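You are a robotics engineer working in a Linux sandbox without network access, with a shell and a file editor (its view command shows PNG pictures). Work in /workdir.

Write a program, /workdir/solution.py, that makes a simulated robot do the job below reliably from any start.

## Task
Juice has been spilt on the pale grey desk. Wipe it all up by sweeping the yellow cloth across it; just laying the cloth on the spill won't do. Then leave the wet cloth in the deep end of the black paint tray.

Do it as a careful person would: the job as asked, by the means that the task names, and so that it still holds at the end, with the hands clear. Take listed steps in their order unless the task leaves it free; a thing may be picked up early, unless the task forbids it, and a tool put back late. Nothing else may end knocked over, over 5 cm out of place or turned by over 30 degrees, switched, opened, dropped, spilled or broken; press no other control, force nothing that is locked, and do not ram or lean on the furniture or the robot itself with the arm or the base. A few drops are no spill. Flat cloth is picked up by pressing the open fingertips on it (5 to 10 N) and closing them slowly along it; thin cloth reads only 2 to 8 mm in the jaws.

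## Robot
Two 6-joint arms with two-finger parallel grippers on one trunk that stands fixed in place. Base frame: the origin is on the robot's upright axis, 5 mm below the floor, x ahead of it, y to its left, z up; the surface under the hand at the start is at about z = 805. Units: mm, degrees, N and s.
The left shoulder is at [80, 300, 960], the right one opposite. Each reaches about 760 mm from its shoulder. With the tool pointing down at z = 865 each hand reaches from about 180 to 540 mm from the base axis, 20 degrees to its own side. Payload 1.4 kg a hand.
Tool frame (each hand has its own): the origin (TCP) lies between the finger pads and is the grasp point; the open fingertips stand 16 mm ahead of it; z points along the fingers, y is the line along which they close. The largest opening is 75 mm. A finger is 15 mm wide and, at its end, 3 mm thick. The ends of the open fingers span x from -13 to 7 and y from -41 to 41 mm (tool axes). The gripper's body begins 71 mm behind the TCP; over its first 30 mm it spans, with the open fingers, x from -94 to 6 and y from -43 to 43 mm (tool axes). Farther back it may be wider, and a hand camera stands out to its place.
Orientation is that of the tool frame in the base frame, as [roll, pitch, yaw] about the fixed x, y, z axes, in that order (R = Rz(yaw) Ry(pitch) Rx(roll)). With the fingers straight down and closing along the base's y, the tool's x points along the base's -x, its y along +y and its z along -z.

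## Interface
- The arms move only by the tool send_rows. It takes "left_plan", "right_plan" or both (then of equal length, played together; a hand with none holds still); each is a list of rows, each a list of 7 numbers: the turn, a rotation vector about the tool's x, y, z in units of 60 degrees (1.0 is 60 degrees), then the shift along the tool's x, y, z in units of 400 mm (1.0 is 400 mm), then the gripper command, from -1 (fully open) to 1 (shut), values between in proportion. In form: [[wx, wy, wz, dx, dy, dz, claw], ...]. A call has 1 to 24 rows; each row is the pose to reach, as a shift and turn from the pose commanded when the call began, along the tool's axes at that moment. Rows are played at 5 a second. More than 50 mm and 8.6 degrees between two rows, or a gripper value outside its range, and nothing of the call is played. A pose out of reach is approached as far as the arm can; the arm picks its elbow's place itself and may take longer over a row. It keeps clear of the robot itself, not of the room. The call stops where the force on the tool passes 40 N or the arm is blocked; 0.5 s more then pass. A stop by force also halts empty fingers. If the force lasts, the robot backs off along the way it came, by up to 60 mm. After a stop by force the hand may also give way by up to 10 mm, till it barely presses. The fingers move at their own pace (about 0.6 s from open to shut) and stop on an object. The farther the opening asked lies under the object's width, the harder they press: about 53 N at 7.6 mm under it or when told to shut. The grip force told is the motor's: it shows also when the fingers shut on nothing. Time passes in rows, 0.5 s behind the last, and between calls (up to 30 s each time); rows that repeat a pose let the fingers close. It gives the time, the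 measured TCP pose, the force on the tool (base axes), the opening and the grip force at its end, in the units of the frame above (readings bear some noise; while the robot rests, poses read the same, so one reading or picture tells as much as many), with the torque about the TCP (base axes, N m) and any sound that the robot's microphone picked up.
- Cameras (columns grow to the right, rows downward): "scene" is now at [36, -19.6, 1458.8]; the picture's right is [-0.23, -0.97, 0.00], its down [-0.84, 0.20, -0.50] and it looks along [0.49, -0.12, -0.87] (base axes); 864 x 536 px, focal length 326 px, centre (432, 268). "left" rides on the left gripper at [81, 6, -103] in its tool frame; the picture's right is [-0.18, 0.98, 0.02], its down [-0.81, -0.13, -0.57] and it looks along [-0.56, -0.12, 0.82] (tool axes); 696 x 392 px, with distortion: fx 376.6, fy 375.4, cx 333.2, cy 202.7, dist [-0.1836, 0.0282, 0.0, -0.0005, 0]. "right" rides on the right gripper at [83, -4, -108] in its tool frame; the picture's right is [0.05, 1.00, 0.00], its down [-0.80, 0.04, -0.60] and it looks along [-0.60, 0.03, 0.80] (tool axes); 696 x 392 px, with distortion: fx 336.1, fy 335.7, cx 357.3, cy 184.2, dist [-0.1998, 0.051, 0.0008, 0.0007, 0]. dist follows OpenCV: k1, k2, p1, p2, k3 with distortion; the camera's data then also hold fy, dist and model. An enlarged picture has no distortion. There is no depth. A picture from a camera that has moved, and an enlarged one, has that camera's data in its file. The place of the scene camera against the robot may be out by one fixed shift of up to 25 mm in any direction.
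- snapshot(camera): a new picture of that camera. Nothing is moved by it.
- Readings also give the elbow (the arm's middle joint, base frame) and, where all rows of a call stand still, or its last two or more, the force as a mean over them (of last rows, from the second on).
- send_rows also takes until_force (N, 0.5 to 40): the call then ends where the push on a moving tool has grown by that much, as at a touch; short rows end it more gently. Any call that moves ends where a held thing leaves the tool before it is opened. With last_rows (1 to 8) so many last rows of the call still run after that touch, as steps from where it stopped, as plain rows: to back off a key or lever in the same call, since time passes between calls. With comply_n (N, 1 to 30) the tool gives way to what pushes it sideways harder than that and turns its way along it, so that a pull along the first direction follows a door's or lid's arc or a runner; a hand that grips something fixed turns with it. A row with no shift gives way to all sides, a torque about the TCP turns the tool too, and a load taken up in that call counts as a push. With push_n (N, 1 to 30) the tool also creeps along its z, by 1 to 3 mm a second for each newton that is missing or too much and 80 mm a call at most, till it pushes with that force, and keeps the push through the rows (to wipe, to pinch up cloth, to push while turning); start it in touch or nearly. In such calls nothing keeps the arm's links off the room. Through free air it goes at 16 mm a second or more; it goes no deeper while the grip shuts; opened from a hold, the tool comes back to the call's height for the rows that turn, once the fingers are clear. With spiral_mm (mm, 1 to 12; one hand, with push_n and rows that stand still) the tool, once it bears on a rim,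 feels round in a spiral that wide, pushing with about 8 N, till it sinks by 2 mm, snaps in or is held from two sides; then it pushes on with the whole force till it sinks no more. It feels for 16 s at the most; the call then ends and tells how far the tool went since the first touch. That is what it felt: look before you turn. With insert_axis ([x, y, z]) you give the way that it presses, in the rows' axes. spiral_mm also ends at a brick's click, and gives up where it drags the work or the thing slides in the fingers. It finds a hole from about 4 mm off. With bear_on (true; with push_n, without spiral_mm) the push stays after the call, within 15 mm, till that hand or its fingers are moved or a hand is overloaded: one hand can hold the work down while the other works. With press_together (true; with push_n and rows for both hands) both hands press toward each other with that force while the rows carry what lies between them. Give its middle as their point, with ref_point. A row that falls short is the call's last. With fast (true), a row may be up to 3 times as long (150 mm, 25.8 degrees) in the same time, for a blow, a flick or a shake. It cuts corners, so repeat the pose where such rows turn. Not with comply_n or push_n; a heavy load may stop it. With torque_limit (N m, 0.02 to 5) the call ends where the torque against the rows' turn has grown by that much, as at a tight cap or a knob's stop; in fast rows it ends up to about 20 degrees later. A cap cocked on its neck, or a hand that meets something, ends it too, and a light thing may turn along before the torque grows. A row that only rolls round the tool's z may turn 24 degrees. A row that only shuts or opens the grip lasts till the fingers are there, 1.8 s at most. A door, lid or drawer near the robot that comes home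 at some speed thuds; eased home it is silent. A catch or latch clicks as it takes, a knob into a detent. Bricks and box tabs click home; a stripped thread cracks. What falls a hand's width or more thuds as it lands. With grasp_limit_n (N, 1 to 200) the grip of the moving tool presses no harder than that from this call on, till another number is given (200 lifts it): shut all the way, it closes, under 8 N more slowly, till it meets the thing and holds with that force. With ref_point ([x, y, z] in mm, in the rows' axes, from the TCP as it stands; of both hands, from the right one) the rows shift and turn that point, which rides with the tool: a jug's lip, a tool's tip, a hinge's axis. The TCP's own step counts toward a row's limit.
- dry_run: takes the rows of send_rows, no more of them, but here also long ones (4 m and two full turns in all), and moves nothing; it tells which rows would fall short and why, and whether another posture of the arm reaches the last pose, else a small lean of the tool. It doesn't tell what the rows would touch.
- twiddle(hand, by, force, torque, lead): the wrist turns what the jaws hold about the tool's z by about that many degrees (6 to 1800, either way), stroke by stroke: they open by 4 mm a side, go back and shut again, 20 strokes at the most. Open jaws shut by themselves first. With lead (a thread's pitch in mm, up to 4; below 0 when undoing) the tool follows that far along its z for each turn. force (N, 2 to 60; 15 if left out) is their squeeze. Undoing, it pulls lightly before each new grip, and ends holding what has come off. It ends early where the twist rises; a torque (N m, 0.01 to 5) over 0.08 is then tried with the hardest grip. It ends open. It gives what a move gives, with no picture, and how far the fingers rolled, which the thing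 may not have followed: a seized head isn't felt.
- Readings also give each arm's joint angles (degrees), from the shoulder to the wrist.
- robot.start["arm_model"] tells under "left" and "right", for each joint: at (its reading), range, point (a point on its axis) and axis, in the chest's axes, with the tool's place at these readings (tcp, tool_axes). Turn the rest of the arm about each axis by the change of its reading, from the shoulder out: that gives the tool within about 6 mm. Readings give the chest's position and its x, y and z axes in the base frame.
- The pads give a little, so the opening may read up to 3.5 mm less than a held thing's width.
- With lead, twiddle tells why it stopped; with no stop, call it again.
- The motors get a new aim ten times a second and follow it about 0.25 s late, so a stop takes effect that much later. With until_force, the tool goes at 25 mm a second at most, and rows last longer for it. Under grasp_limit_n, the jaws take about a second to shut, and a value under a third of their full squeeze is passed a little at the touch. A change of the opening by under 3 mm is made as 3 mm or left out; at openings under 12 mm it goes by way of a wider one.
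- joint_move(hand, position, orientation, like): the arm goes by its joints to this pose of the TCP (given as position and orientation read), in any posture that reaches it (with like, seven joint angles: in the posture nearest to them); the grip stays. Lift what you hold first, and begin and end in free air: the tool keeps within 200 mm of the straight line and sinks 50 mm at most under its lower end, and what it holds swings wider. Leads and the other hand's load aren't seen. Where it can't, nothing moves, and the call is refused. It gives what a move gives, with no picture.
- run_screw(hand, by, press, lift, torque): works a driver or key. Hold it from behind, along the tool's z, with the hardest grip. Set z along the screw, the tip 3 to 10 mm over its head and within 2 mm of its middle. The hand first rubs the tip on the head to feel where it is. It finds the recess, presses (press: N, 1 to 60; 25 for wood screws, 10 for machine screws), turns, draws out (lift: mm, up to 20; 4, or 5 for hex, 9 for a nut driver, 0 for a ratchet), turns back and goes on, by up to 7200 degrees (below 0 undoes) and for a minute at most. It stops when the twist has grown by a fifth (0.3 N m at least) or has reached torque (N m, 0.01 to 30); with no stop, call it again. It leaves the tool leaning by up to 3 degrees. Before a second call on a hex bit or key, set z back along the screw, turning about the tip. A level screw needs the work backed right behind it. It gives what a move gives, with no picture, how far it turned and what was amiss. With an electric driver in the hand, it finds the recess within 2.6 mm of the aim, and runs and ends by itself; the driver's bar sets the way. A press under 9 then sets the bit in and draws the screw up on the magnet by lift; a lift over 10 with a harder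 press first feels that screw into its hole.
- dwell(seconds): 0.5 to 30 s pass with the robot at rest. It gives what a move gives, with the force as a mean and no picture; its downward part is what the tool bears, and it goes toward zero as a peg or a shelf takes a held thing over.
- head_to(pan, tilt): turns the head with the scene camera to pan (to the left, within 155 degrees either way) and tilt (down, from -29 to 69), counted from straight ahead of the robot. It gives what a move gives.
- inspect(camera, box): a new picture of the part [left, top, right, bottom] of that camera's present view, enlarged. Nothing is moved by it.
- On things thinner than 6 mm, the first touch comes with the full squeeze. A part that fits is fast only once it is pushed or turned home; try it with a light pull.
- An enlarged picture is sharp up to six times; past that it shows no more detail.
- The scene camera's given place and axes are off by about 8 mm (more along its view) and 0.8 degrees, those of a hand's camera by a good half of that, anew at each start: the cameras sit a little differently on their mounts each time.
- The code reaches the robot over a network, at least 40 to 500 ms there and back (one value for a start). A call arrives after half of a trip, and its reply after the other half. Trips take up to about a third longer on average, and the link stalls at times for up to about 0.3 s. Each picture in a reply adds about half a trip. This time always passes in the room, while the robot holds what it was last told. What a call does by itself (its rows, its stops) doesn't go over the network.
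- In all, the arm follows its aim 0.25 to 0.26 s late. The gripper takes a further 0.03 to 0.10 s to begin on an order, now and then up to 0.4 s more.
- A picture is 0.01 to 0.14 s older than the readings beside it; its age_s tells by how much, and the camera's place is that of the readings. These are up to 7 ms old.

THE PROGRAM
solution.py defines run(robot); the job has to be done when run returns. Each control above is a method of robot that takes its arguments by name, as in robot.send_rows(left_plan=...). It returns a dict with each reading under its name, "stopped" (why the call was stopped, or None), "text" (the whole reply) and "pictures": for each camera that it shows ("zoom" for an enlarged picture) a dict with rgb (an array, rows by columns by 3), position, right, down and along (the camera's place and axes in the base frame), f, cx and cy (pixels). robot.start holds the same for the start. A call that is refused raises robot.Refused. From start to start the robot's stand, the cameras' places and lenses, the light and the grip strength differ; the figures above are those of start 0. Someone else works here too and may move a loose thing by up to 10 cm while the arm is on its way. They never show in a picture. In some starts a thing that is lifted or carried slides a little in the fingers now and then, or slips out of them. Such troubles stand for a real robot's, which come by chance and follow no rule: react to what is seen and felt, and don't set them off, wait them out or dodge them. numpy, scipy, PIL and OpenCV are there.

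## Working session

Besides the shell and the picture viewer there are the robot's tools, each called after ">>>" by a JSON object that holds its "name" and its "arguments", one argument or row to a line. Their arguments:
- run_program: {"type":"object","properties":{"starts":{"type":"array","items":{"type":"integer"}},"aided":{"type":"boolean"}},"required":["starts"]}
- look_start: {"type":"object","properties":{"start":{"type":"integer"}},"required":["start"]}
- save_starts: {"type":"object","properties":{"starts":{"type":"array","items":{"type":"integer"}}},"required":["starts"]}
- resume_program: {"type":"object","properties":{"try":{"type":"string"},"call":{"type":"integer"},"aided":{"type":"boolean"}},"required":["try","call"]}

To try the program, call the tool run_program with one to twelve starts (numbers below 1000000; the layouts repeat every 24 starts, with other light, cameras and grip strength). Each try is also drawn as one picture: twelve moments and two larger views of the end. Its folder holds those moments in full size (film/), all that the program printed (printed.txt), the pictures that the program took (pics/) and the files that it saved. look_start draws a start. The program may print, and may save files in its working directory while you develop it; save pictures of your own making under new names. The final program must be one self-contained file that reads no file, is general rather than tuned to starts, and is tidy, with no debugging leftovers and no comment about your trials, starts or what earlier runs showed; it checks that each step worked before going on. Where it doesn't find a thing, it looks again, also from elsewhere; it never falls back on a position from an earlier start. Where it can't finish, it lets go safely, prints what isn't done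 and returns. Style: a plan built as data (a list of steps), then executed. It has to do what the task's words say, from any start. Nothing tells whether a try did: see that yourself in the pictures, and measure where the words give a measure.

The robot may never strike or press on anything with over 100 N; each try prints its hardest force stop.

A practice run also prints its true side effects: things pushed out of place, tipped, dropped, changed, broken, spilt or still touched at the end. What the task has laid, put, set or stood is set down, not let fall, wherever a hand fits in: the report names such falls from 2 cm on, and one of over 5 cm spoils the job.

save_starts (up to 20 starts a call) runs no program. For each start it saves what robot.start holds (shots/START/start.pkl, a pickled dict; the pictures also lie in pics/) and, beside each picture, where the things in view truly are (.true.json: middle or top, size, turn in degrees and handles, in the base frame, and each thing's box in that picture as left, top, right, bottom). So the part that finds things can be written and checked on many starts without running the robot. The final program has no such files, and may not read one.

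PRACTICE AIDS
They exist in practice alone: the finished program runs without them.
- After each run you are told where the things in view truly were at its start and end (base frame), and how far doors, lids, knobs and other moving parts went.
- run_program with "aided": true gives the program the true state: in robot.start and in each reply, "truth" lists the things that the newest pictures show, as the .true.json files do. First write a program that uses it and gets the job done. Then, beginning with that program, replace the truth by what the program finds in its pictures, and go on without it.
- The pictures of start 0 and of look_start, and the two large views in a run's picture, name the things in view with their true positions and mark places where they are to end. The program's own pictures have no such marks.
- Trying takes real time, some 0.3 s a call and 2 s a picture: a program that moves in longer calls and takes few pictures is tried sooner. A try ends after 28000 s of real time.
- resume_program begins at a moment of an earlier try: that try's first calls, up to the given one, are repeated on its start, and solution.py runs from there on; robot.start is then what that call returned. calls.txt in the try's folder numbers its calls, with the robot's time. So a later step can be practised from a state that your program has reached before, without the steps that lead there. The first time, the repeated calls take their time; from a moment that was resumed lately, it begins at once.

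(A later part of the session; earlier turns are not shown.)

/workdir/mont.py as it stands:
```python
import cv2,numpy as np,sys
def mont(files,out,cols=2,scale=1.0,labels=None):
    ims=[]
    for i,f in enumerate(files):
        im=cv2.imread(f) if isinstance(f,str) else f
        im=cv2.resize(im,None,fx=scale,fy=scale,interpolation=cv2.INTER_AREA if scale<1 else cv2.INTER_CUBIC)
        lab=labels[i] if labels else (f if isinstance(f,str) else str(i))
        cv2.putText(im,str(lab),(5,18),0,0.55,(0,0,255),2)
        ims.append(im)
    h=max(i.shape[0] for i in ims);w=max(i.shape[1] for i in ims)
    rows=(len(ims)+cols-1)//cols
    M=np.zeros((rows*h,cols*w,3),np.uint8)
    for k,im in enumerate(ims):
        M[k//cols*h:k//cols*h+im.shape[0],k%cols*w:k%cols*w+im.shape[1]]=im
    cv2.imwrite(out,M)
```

View /workdir/view/s0.png

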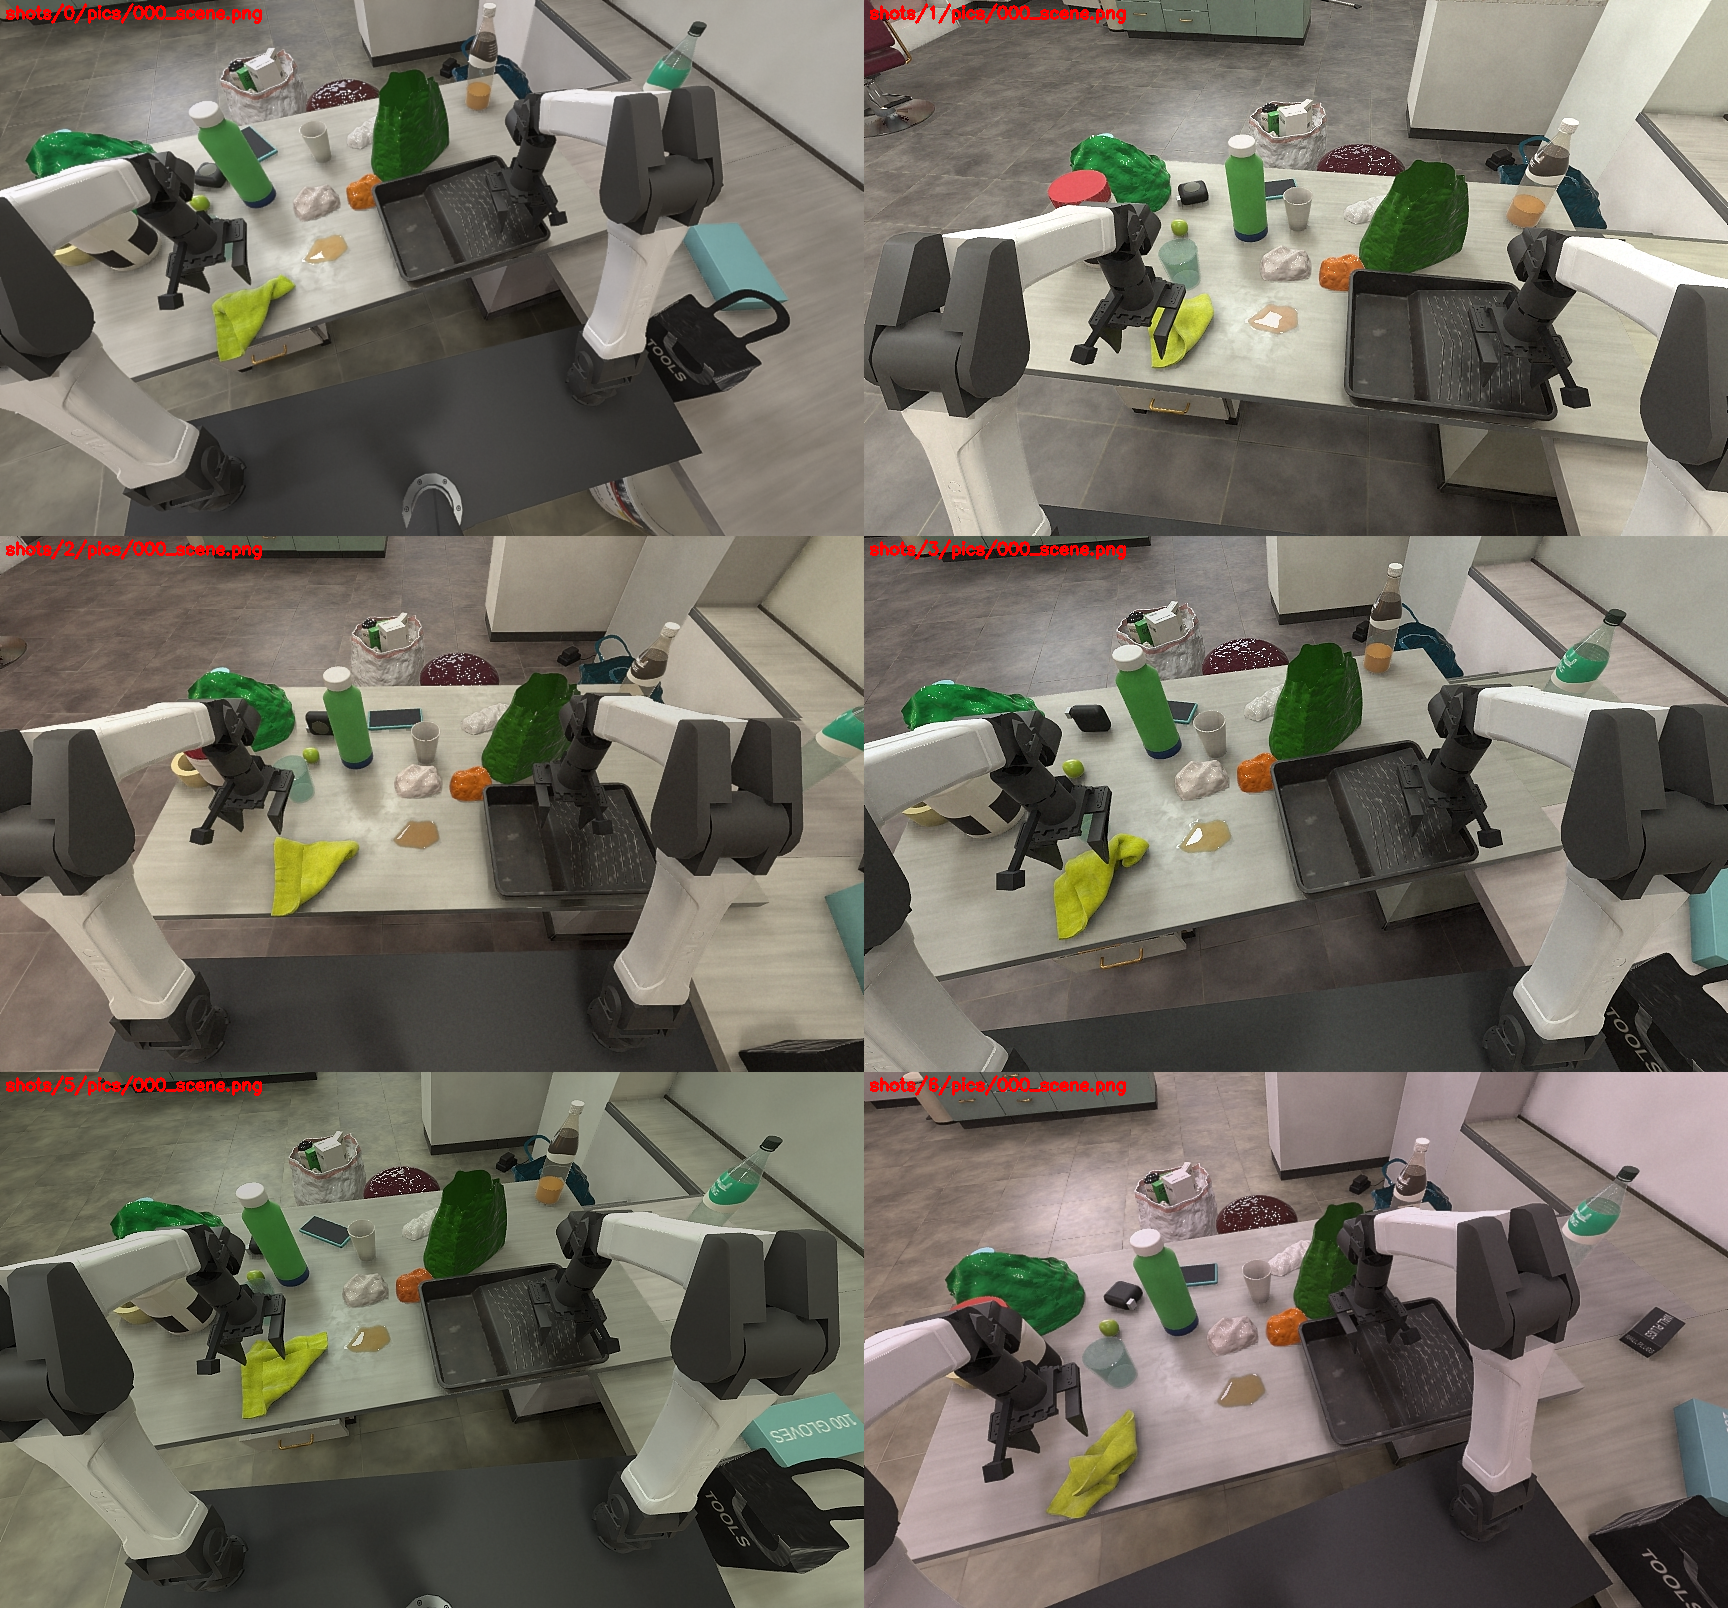

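View /workdir/view/s1.png

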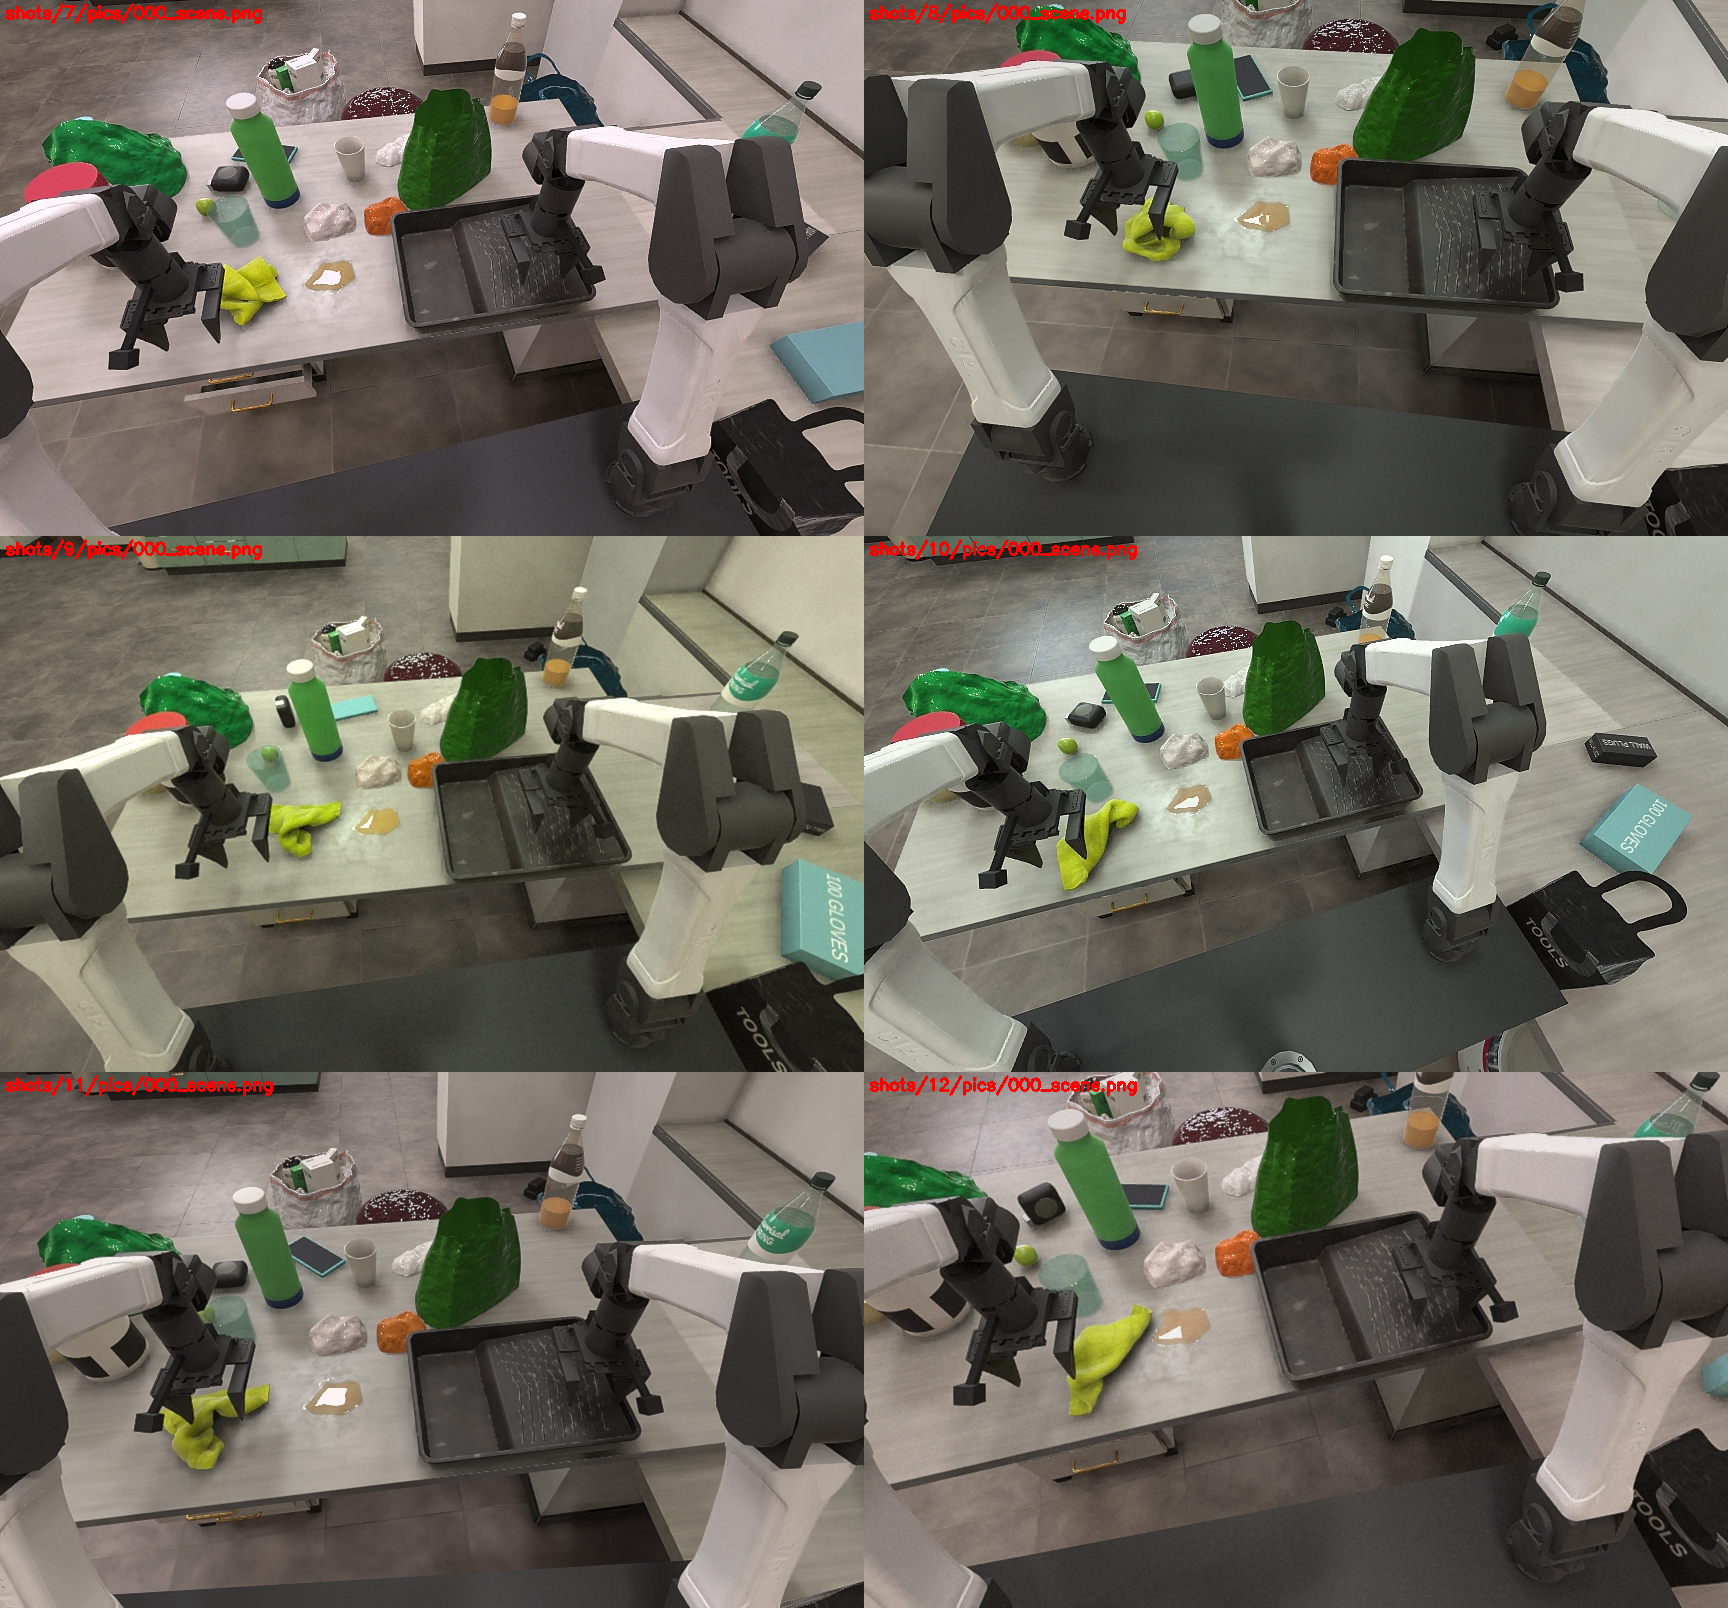

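View /workdir/view/s2.png

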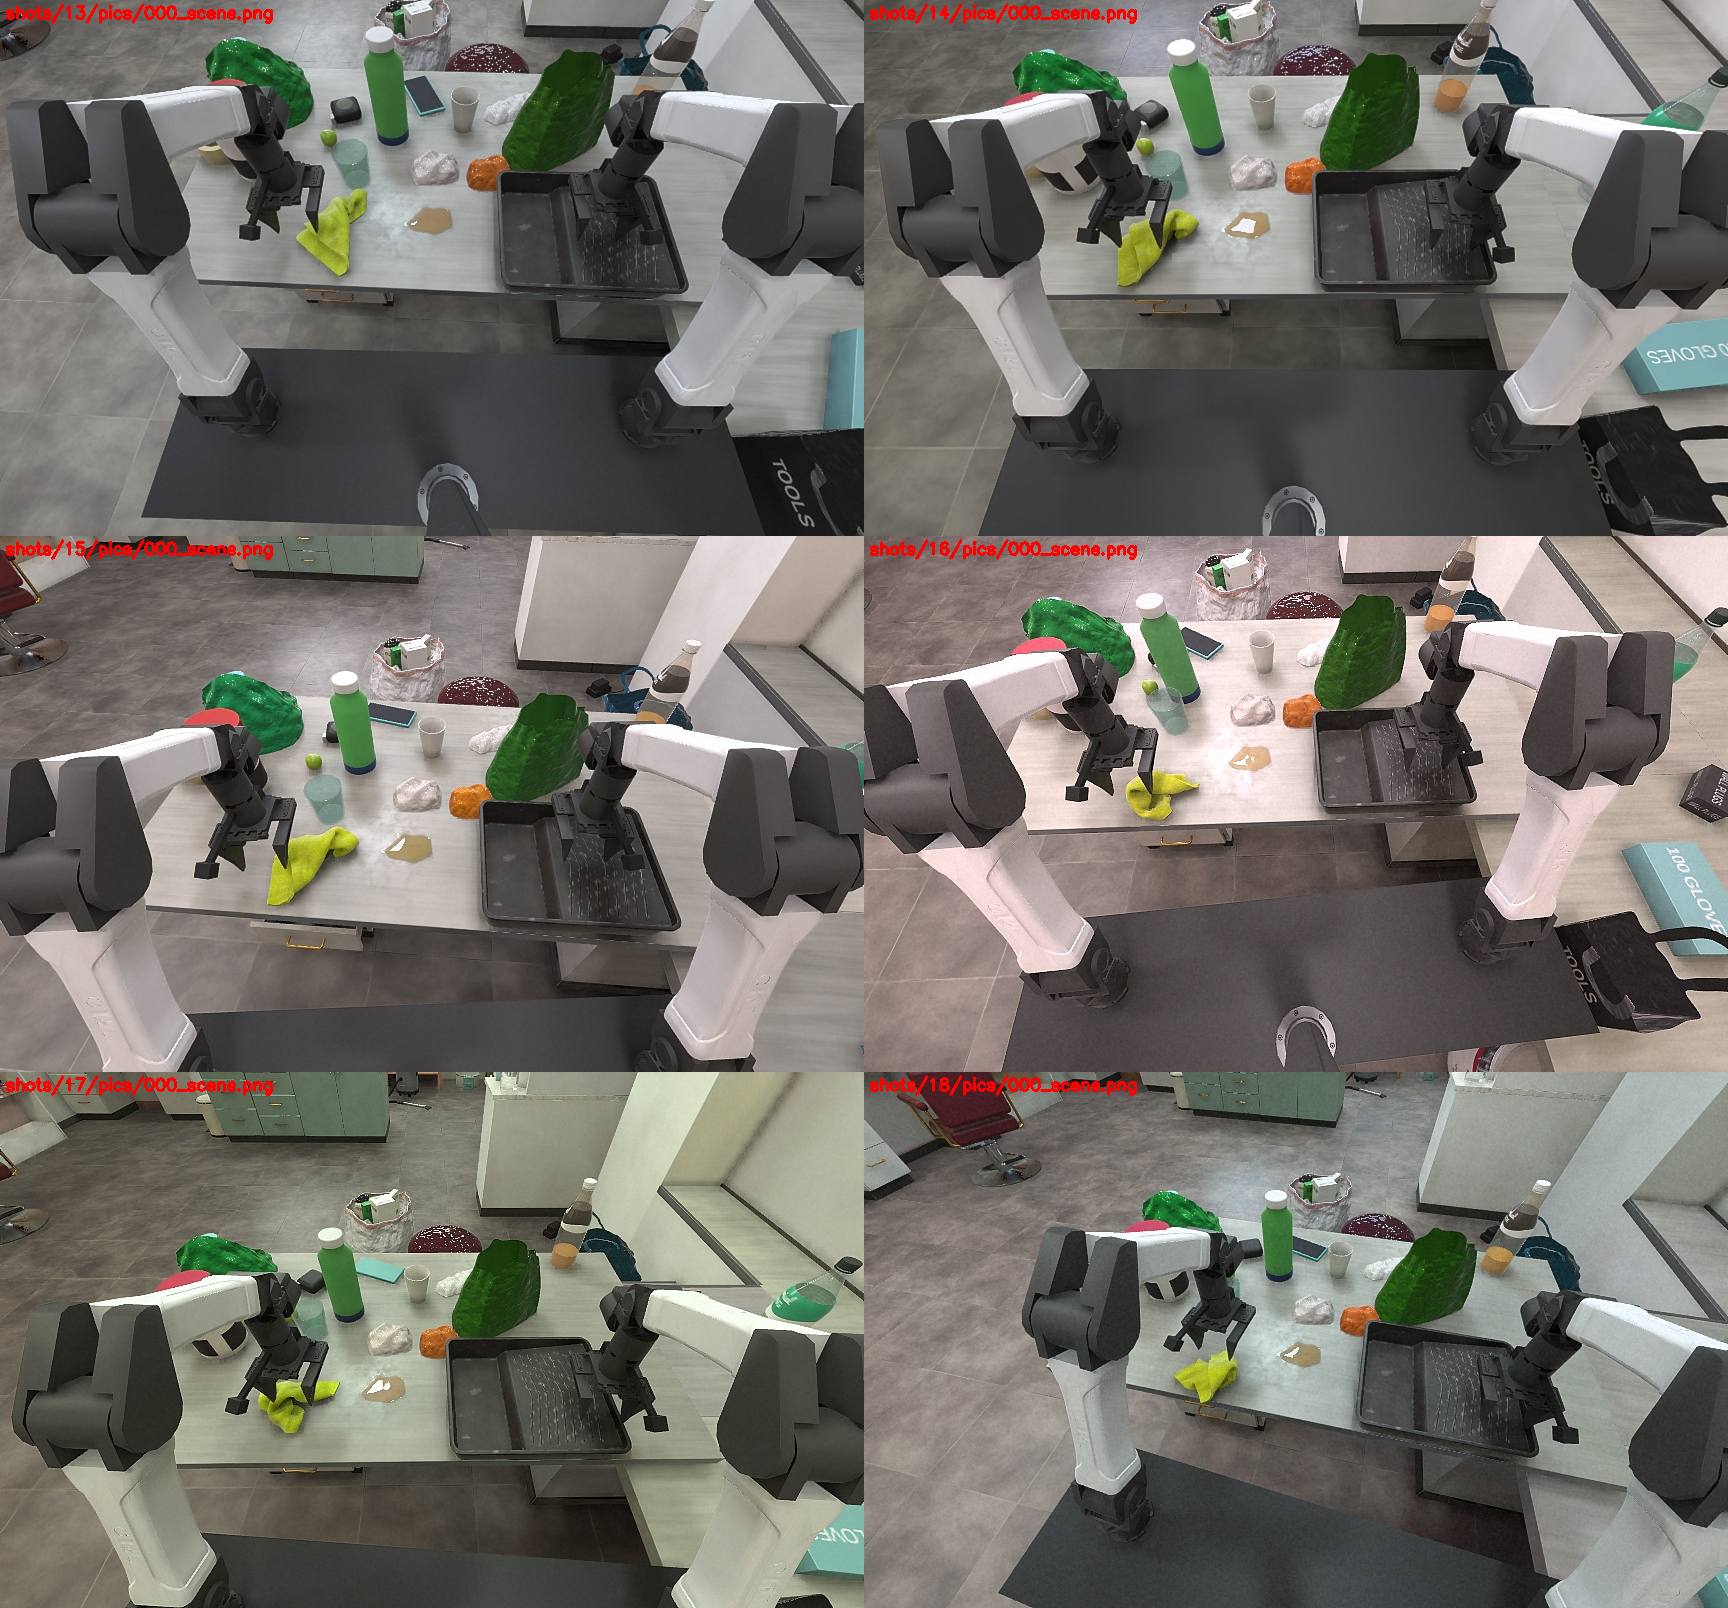

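View /workdir/view/s3.png

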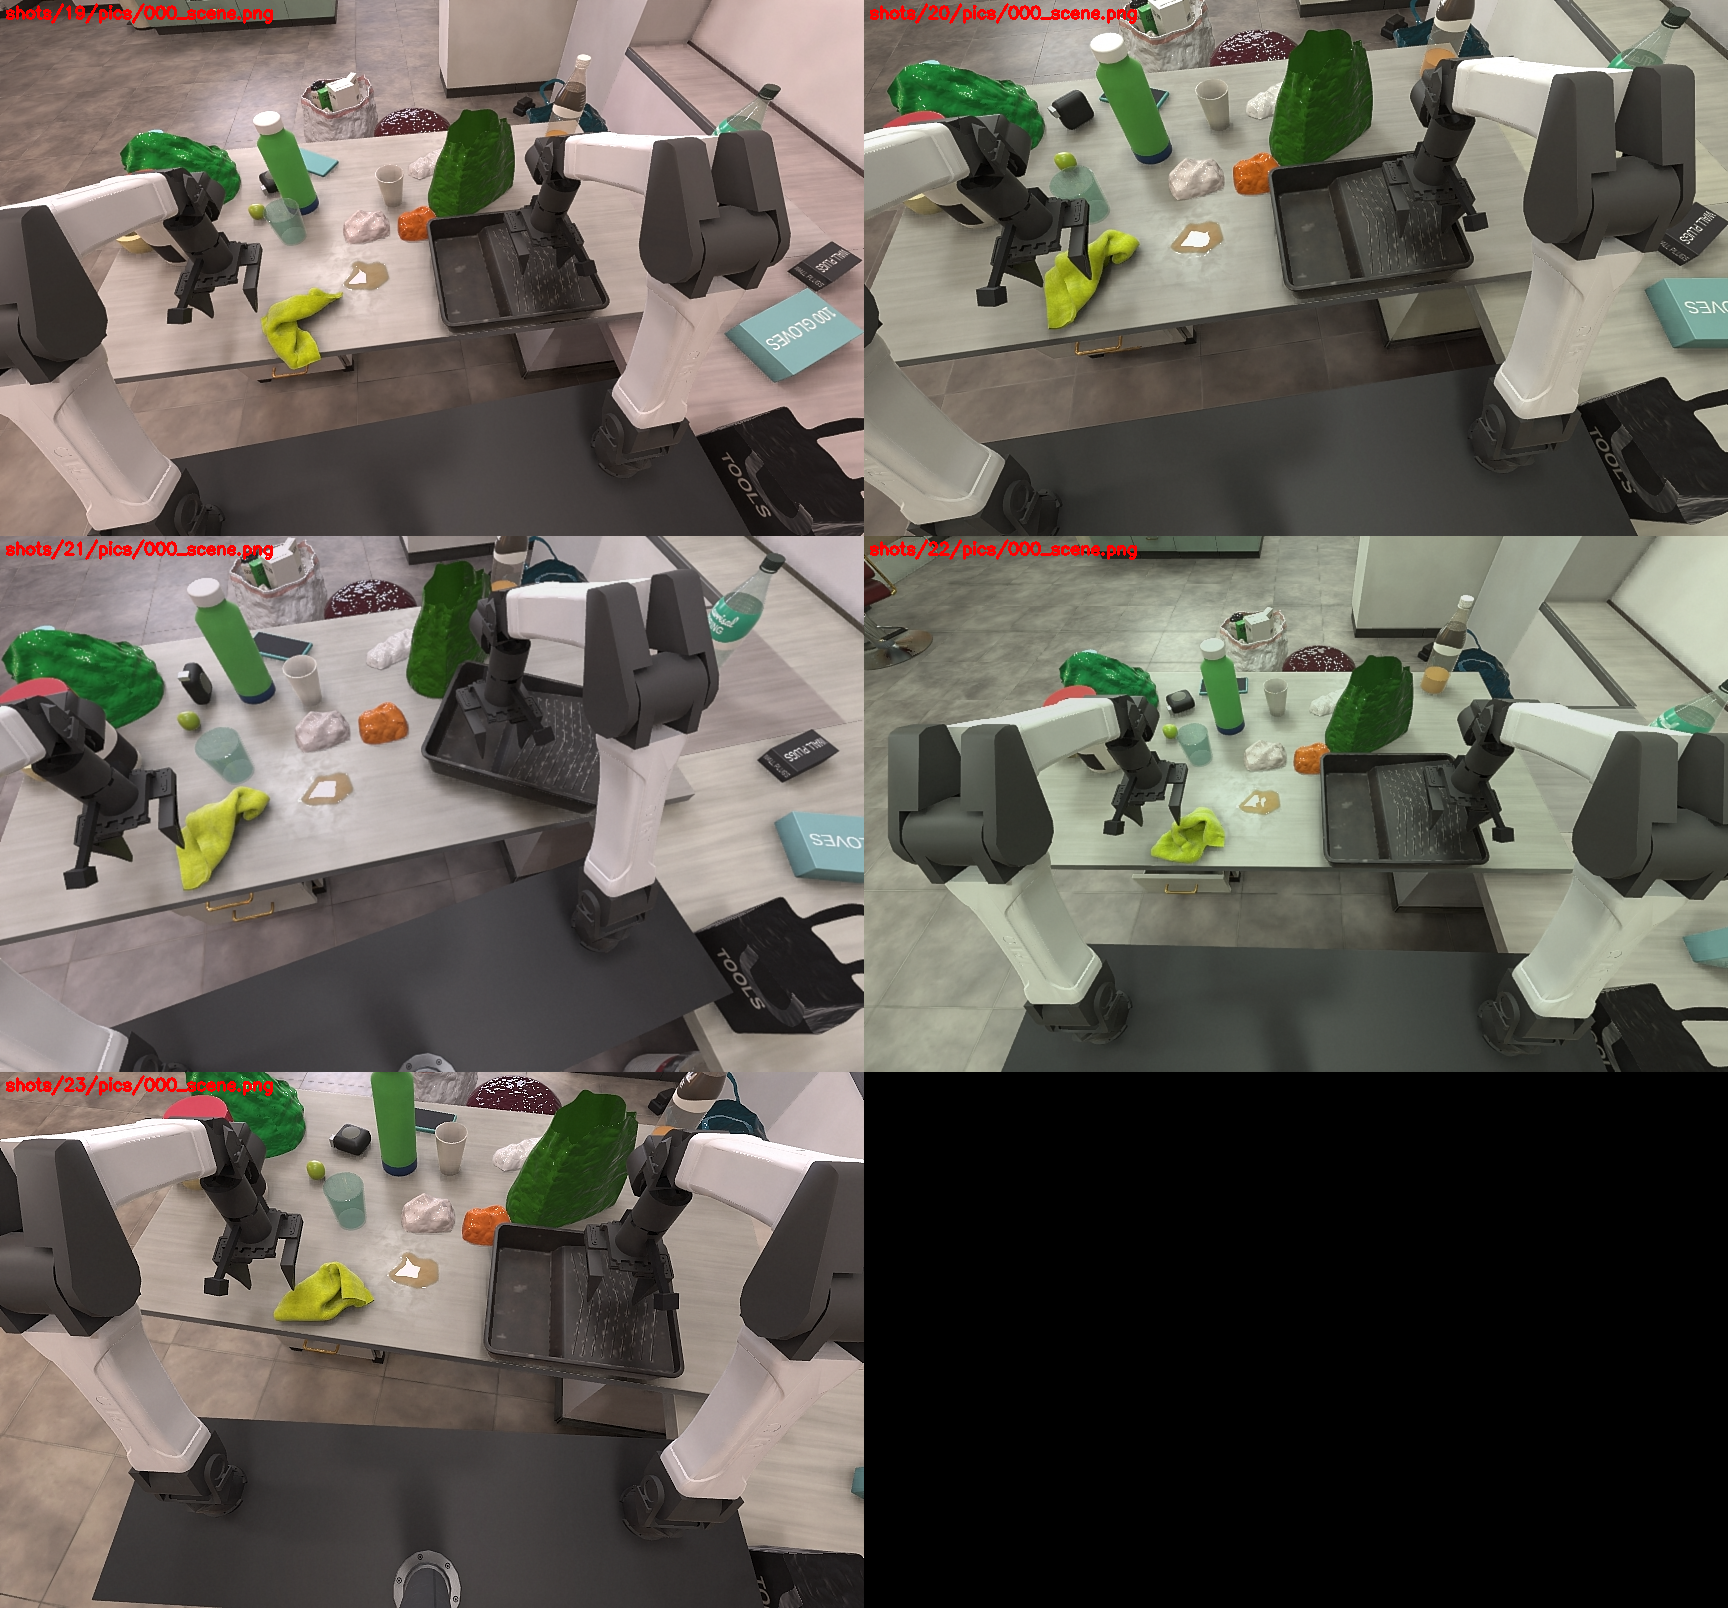

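```bash
cd /workdir; cat > dev.py <<'E'
import json,pickle,numpy as np,cv2,glob,os
from scipy.spatial.transform import Rotation as Rot
from mont import mont
S=[s for s in range(24) if s!=4]
def start(s): return pickle.load(open(f'/workdir/shots/{s}/start.pkl','rb'))
def truth(s,c='scene'): return {t['name']:t for t in json.load(open(f'/workdir/shots/{s}/pics/000_{c}.true.json'))['things']}
def loadpic(f):
    d=json.load(open(f[:-4]+'.json'))
    for k in('position','right','down','along','dist'):
        if k in d: d[k]=np.array(d[k],float)
    d['rgb']=cv2.imread(f)[:,:,::-1].copy(); return d
def proj(p,P):
    d=np.asarray(P,float)-p['position']; z=d@p['along']; x=d@p['right']/z; y=d@p['down']/z
    if 'dist' in p:
        k=p['dist'];r=x*x+y*y;g=1+k[0]*r+k[1]*r*r; x=x*g;y=y*g
    return np.stack([p['cx']+p['f']*x,p['cy']+p.get('fy',p['f'])*y],-1)
E
python3 - <<'E'
from dev import *
ims=[]
for s in S:
    d=start(s);p=d['pictures']['scene'];T=truth(s)
    t=T['paint tray'];z0,z1=t['foot_top_z']
    X,Y=np.meshgrid(np.arange(750,150,-1.5),np.arange(100,-600,-1.5),indexing='ij')
    uv=proj(p,np.stack([X,Y,X*0+z1],-1)).astype(np.float32)
    im=cv2.remap(p['rgb'][:,:,::-1].copy(),uv[...,0],uv[...,1],cv2.INTER_LINEAR)
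    im=(255*(im/255.)**0.7).astype(np.uint8)
    a=np.radians(t['yaw']);u=np.array([np.cos(a),np.sin(a)]);v=np.array([-u[1],u[0]])
    C=np.array([t['centre'][:2]+i*u*t['size'][0]/2+j*v*t['size'][1]/2 for i,j in[(1,1),(1,-1),(-1,-1),(-1,1)]])
    cv2.polylines(im,[np.stack([(100-C[:,1])/1.5,(750-C[:,0])/1.5],-1).round().astype(np.int32)],True,(0,0,255),1)
    ims.append(im)
    out=[]
    for c in ('left','right'):
        q=d['pictures'][c];R=Rot.from_euler('xyz',d[c+'_orientation'],degrees=True).as_matrix()
        out+=[(R.T@(q['position']-d[c+'_position'])).round(),(R.T@q['along']).round(2),q['f']]
    print(s,*out)
mont(ims[:12],'view/a.png',4,0.9,S[:12])
mont([f'shots/{s}/pics/000_left.png' for s in S[:12]],'view/b.png',3,0.75,S[:12])
E
```

```text
0 [  81.    6. -103.] [-0.56 -0.12  0.82] 376.6 [  83.   -4. -108.] [-0.6   0.03  0.8 ] 336.1
1 [  87.    7. -107.] [-0.68 -0.04  0.73] 309.9 [  82.   -2. -104.] [-0.63  0.04  0.78] 269.1
2 [  76.   10. -102.] [-0.63 -0.11  0.77] 360.5 [  77.   -7. -104.] [-0.66  0.02  0.75] 268.0
3 [  81.   14. -107.] [-0.55 -0.04  0.83] 263.7 [  89.   -3. -108.] [-0.59  0.07  0.8 ] 315.8
5 [  78.   13. -102.] [-0.67 -0.09  0.73] 244.4 [  88.  -13. -108.] [-0.56  0.01  0.83] 285.6
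6 [  86.    6. -108.] [-0.57 -0.12  0.81] 354.6 [  81.   -4. -105.] [-0.57  0.01  0.82] 250.8
7 [  80.    2. -103.] [-0.56 -0.04  0.82] 297.2 [  80.  -14. -108.] [-0.63  0.    0.78] 308.8
8 [  79.   13. -102.] [-0.61  0.    0.79] 253.2 [  86.   -6. -105.] [-0.67  0.09  0.74] 325.1
9 [  83.    7. -105.] [-0.6  -0.06  0.79] 303.0 [  78.  -10. -107.] [-0.62  0.12  0.77] 347.8
10 [  81.   14. -104.] [-0.63 -0.03  0.77] 257.1 [  83.  -10. -108.] [-0.56  0.09  0.82] 284.7
11 [  82.   11. -106.] [-0.65 -0.13  0.75] 336.5 [  83.  -12. -103.] [-0.66  0.05  0.75] 259.9
12 [  82.    6. -103.] [-0.59  0.01  0.81] 256.2 [  76.   -8. -102.] [-0.58  0.02  0.81] 311.6
13 [  85.    9. -107.] [-0.61 -0.04  0.79] 293.9 [  79.   -2. -105.] [-0.62 -0.    0.78] 282.3
14 [  78.   11. -103.] [-0.62 -0.03  0.78] 305.3 [  82.  -11. -104.] [-0.68  0.03  0.74] 300.9
15 [  79.    4. -106.] [-0.65 -0.04  0.76] 266.2 [  79.  -11. -105.] [-0.58  0.04  0.81] 303.0
16 [  88.    5. -107.] [-0.6  -0.01  0.8 ] 296.4 [  79.  -12. -104.] [-0.61  0.08  0.79] 351.6
17 [  77.    6. -104.] [-0.62 -0.07  0.78] 311.7 [  81.   -7. -108.] [-0.55  0.1   0.83] 269.1
18 [  83.    9. -102.] [-0.64 -0.    0.77] 323.5 [  81.  -14. -107.] [-0.57  0.05  0.82] 294.0
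19 [  77.    9. -104.] [-0.57  0.    0.82] 286.8 [  82.   -9. -104.] [-0.64  0.01  0.77] 302.8
20 [  83.    3. -104.] [-0.66 -0.09  0.74] 281.0 [  87.  -11. -106.] [-0.61  0.1   0.79] 345.3
21 [  84.    8. -105.] [-0.64 -0.07  0.77] 302.5 [  79.  -13. -102.] [-0.67  0.13  0.73] 279.4
22 [  80.    9. -102.] [-0.67 -0.11  0.74] 332.1 [  85.   -5. -103.] [-0.56  0.07  0.83] 311.1
23 [  80.    5. -103.] [-0.6  -0.02  0.8 ] 322.0 [  80.  -12. -108.] [-0.56  0.03  0.83] 308.1
```

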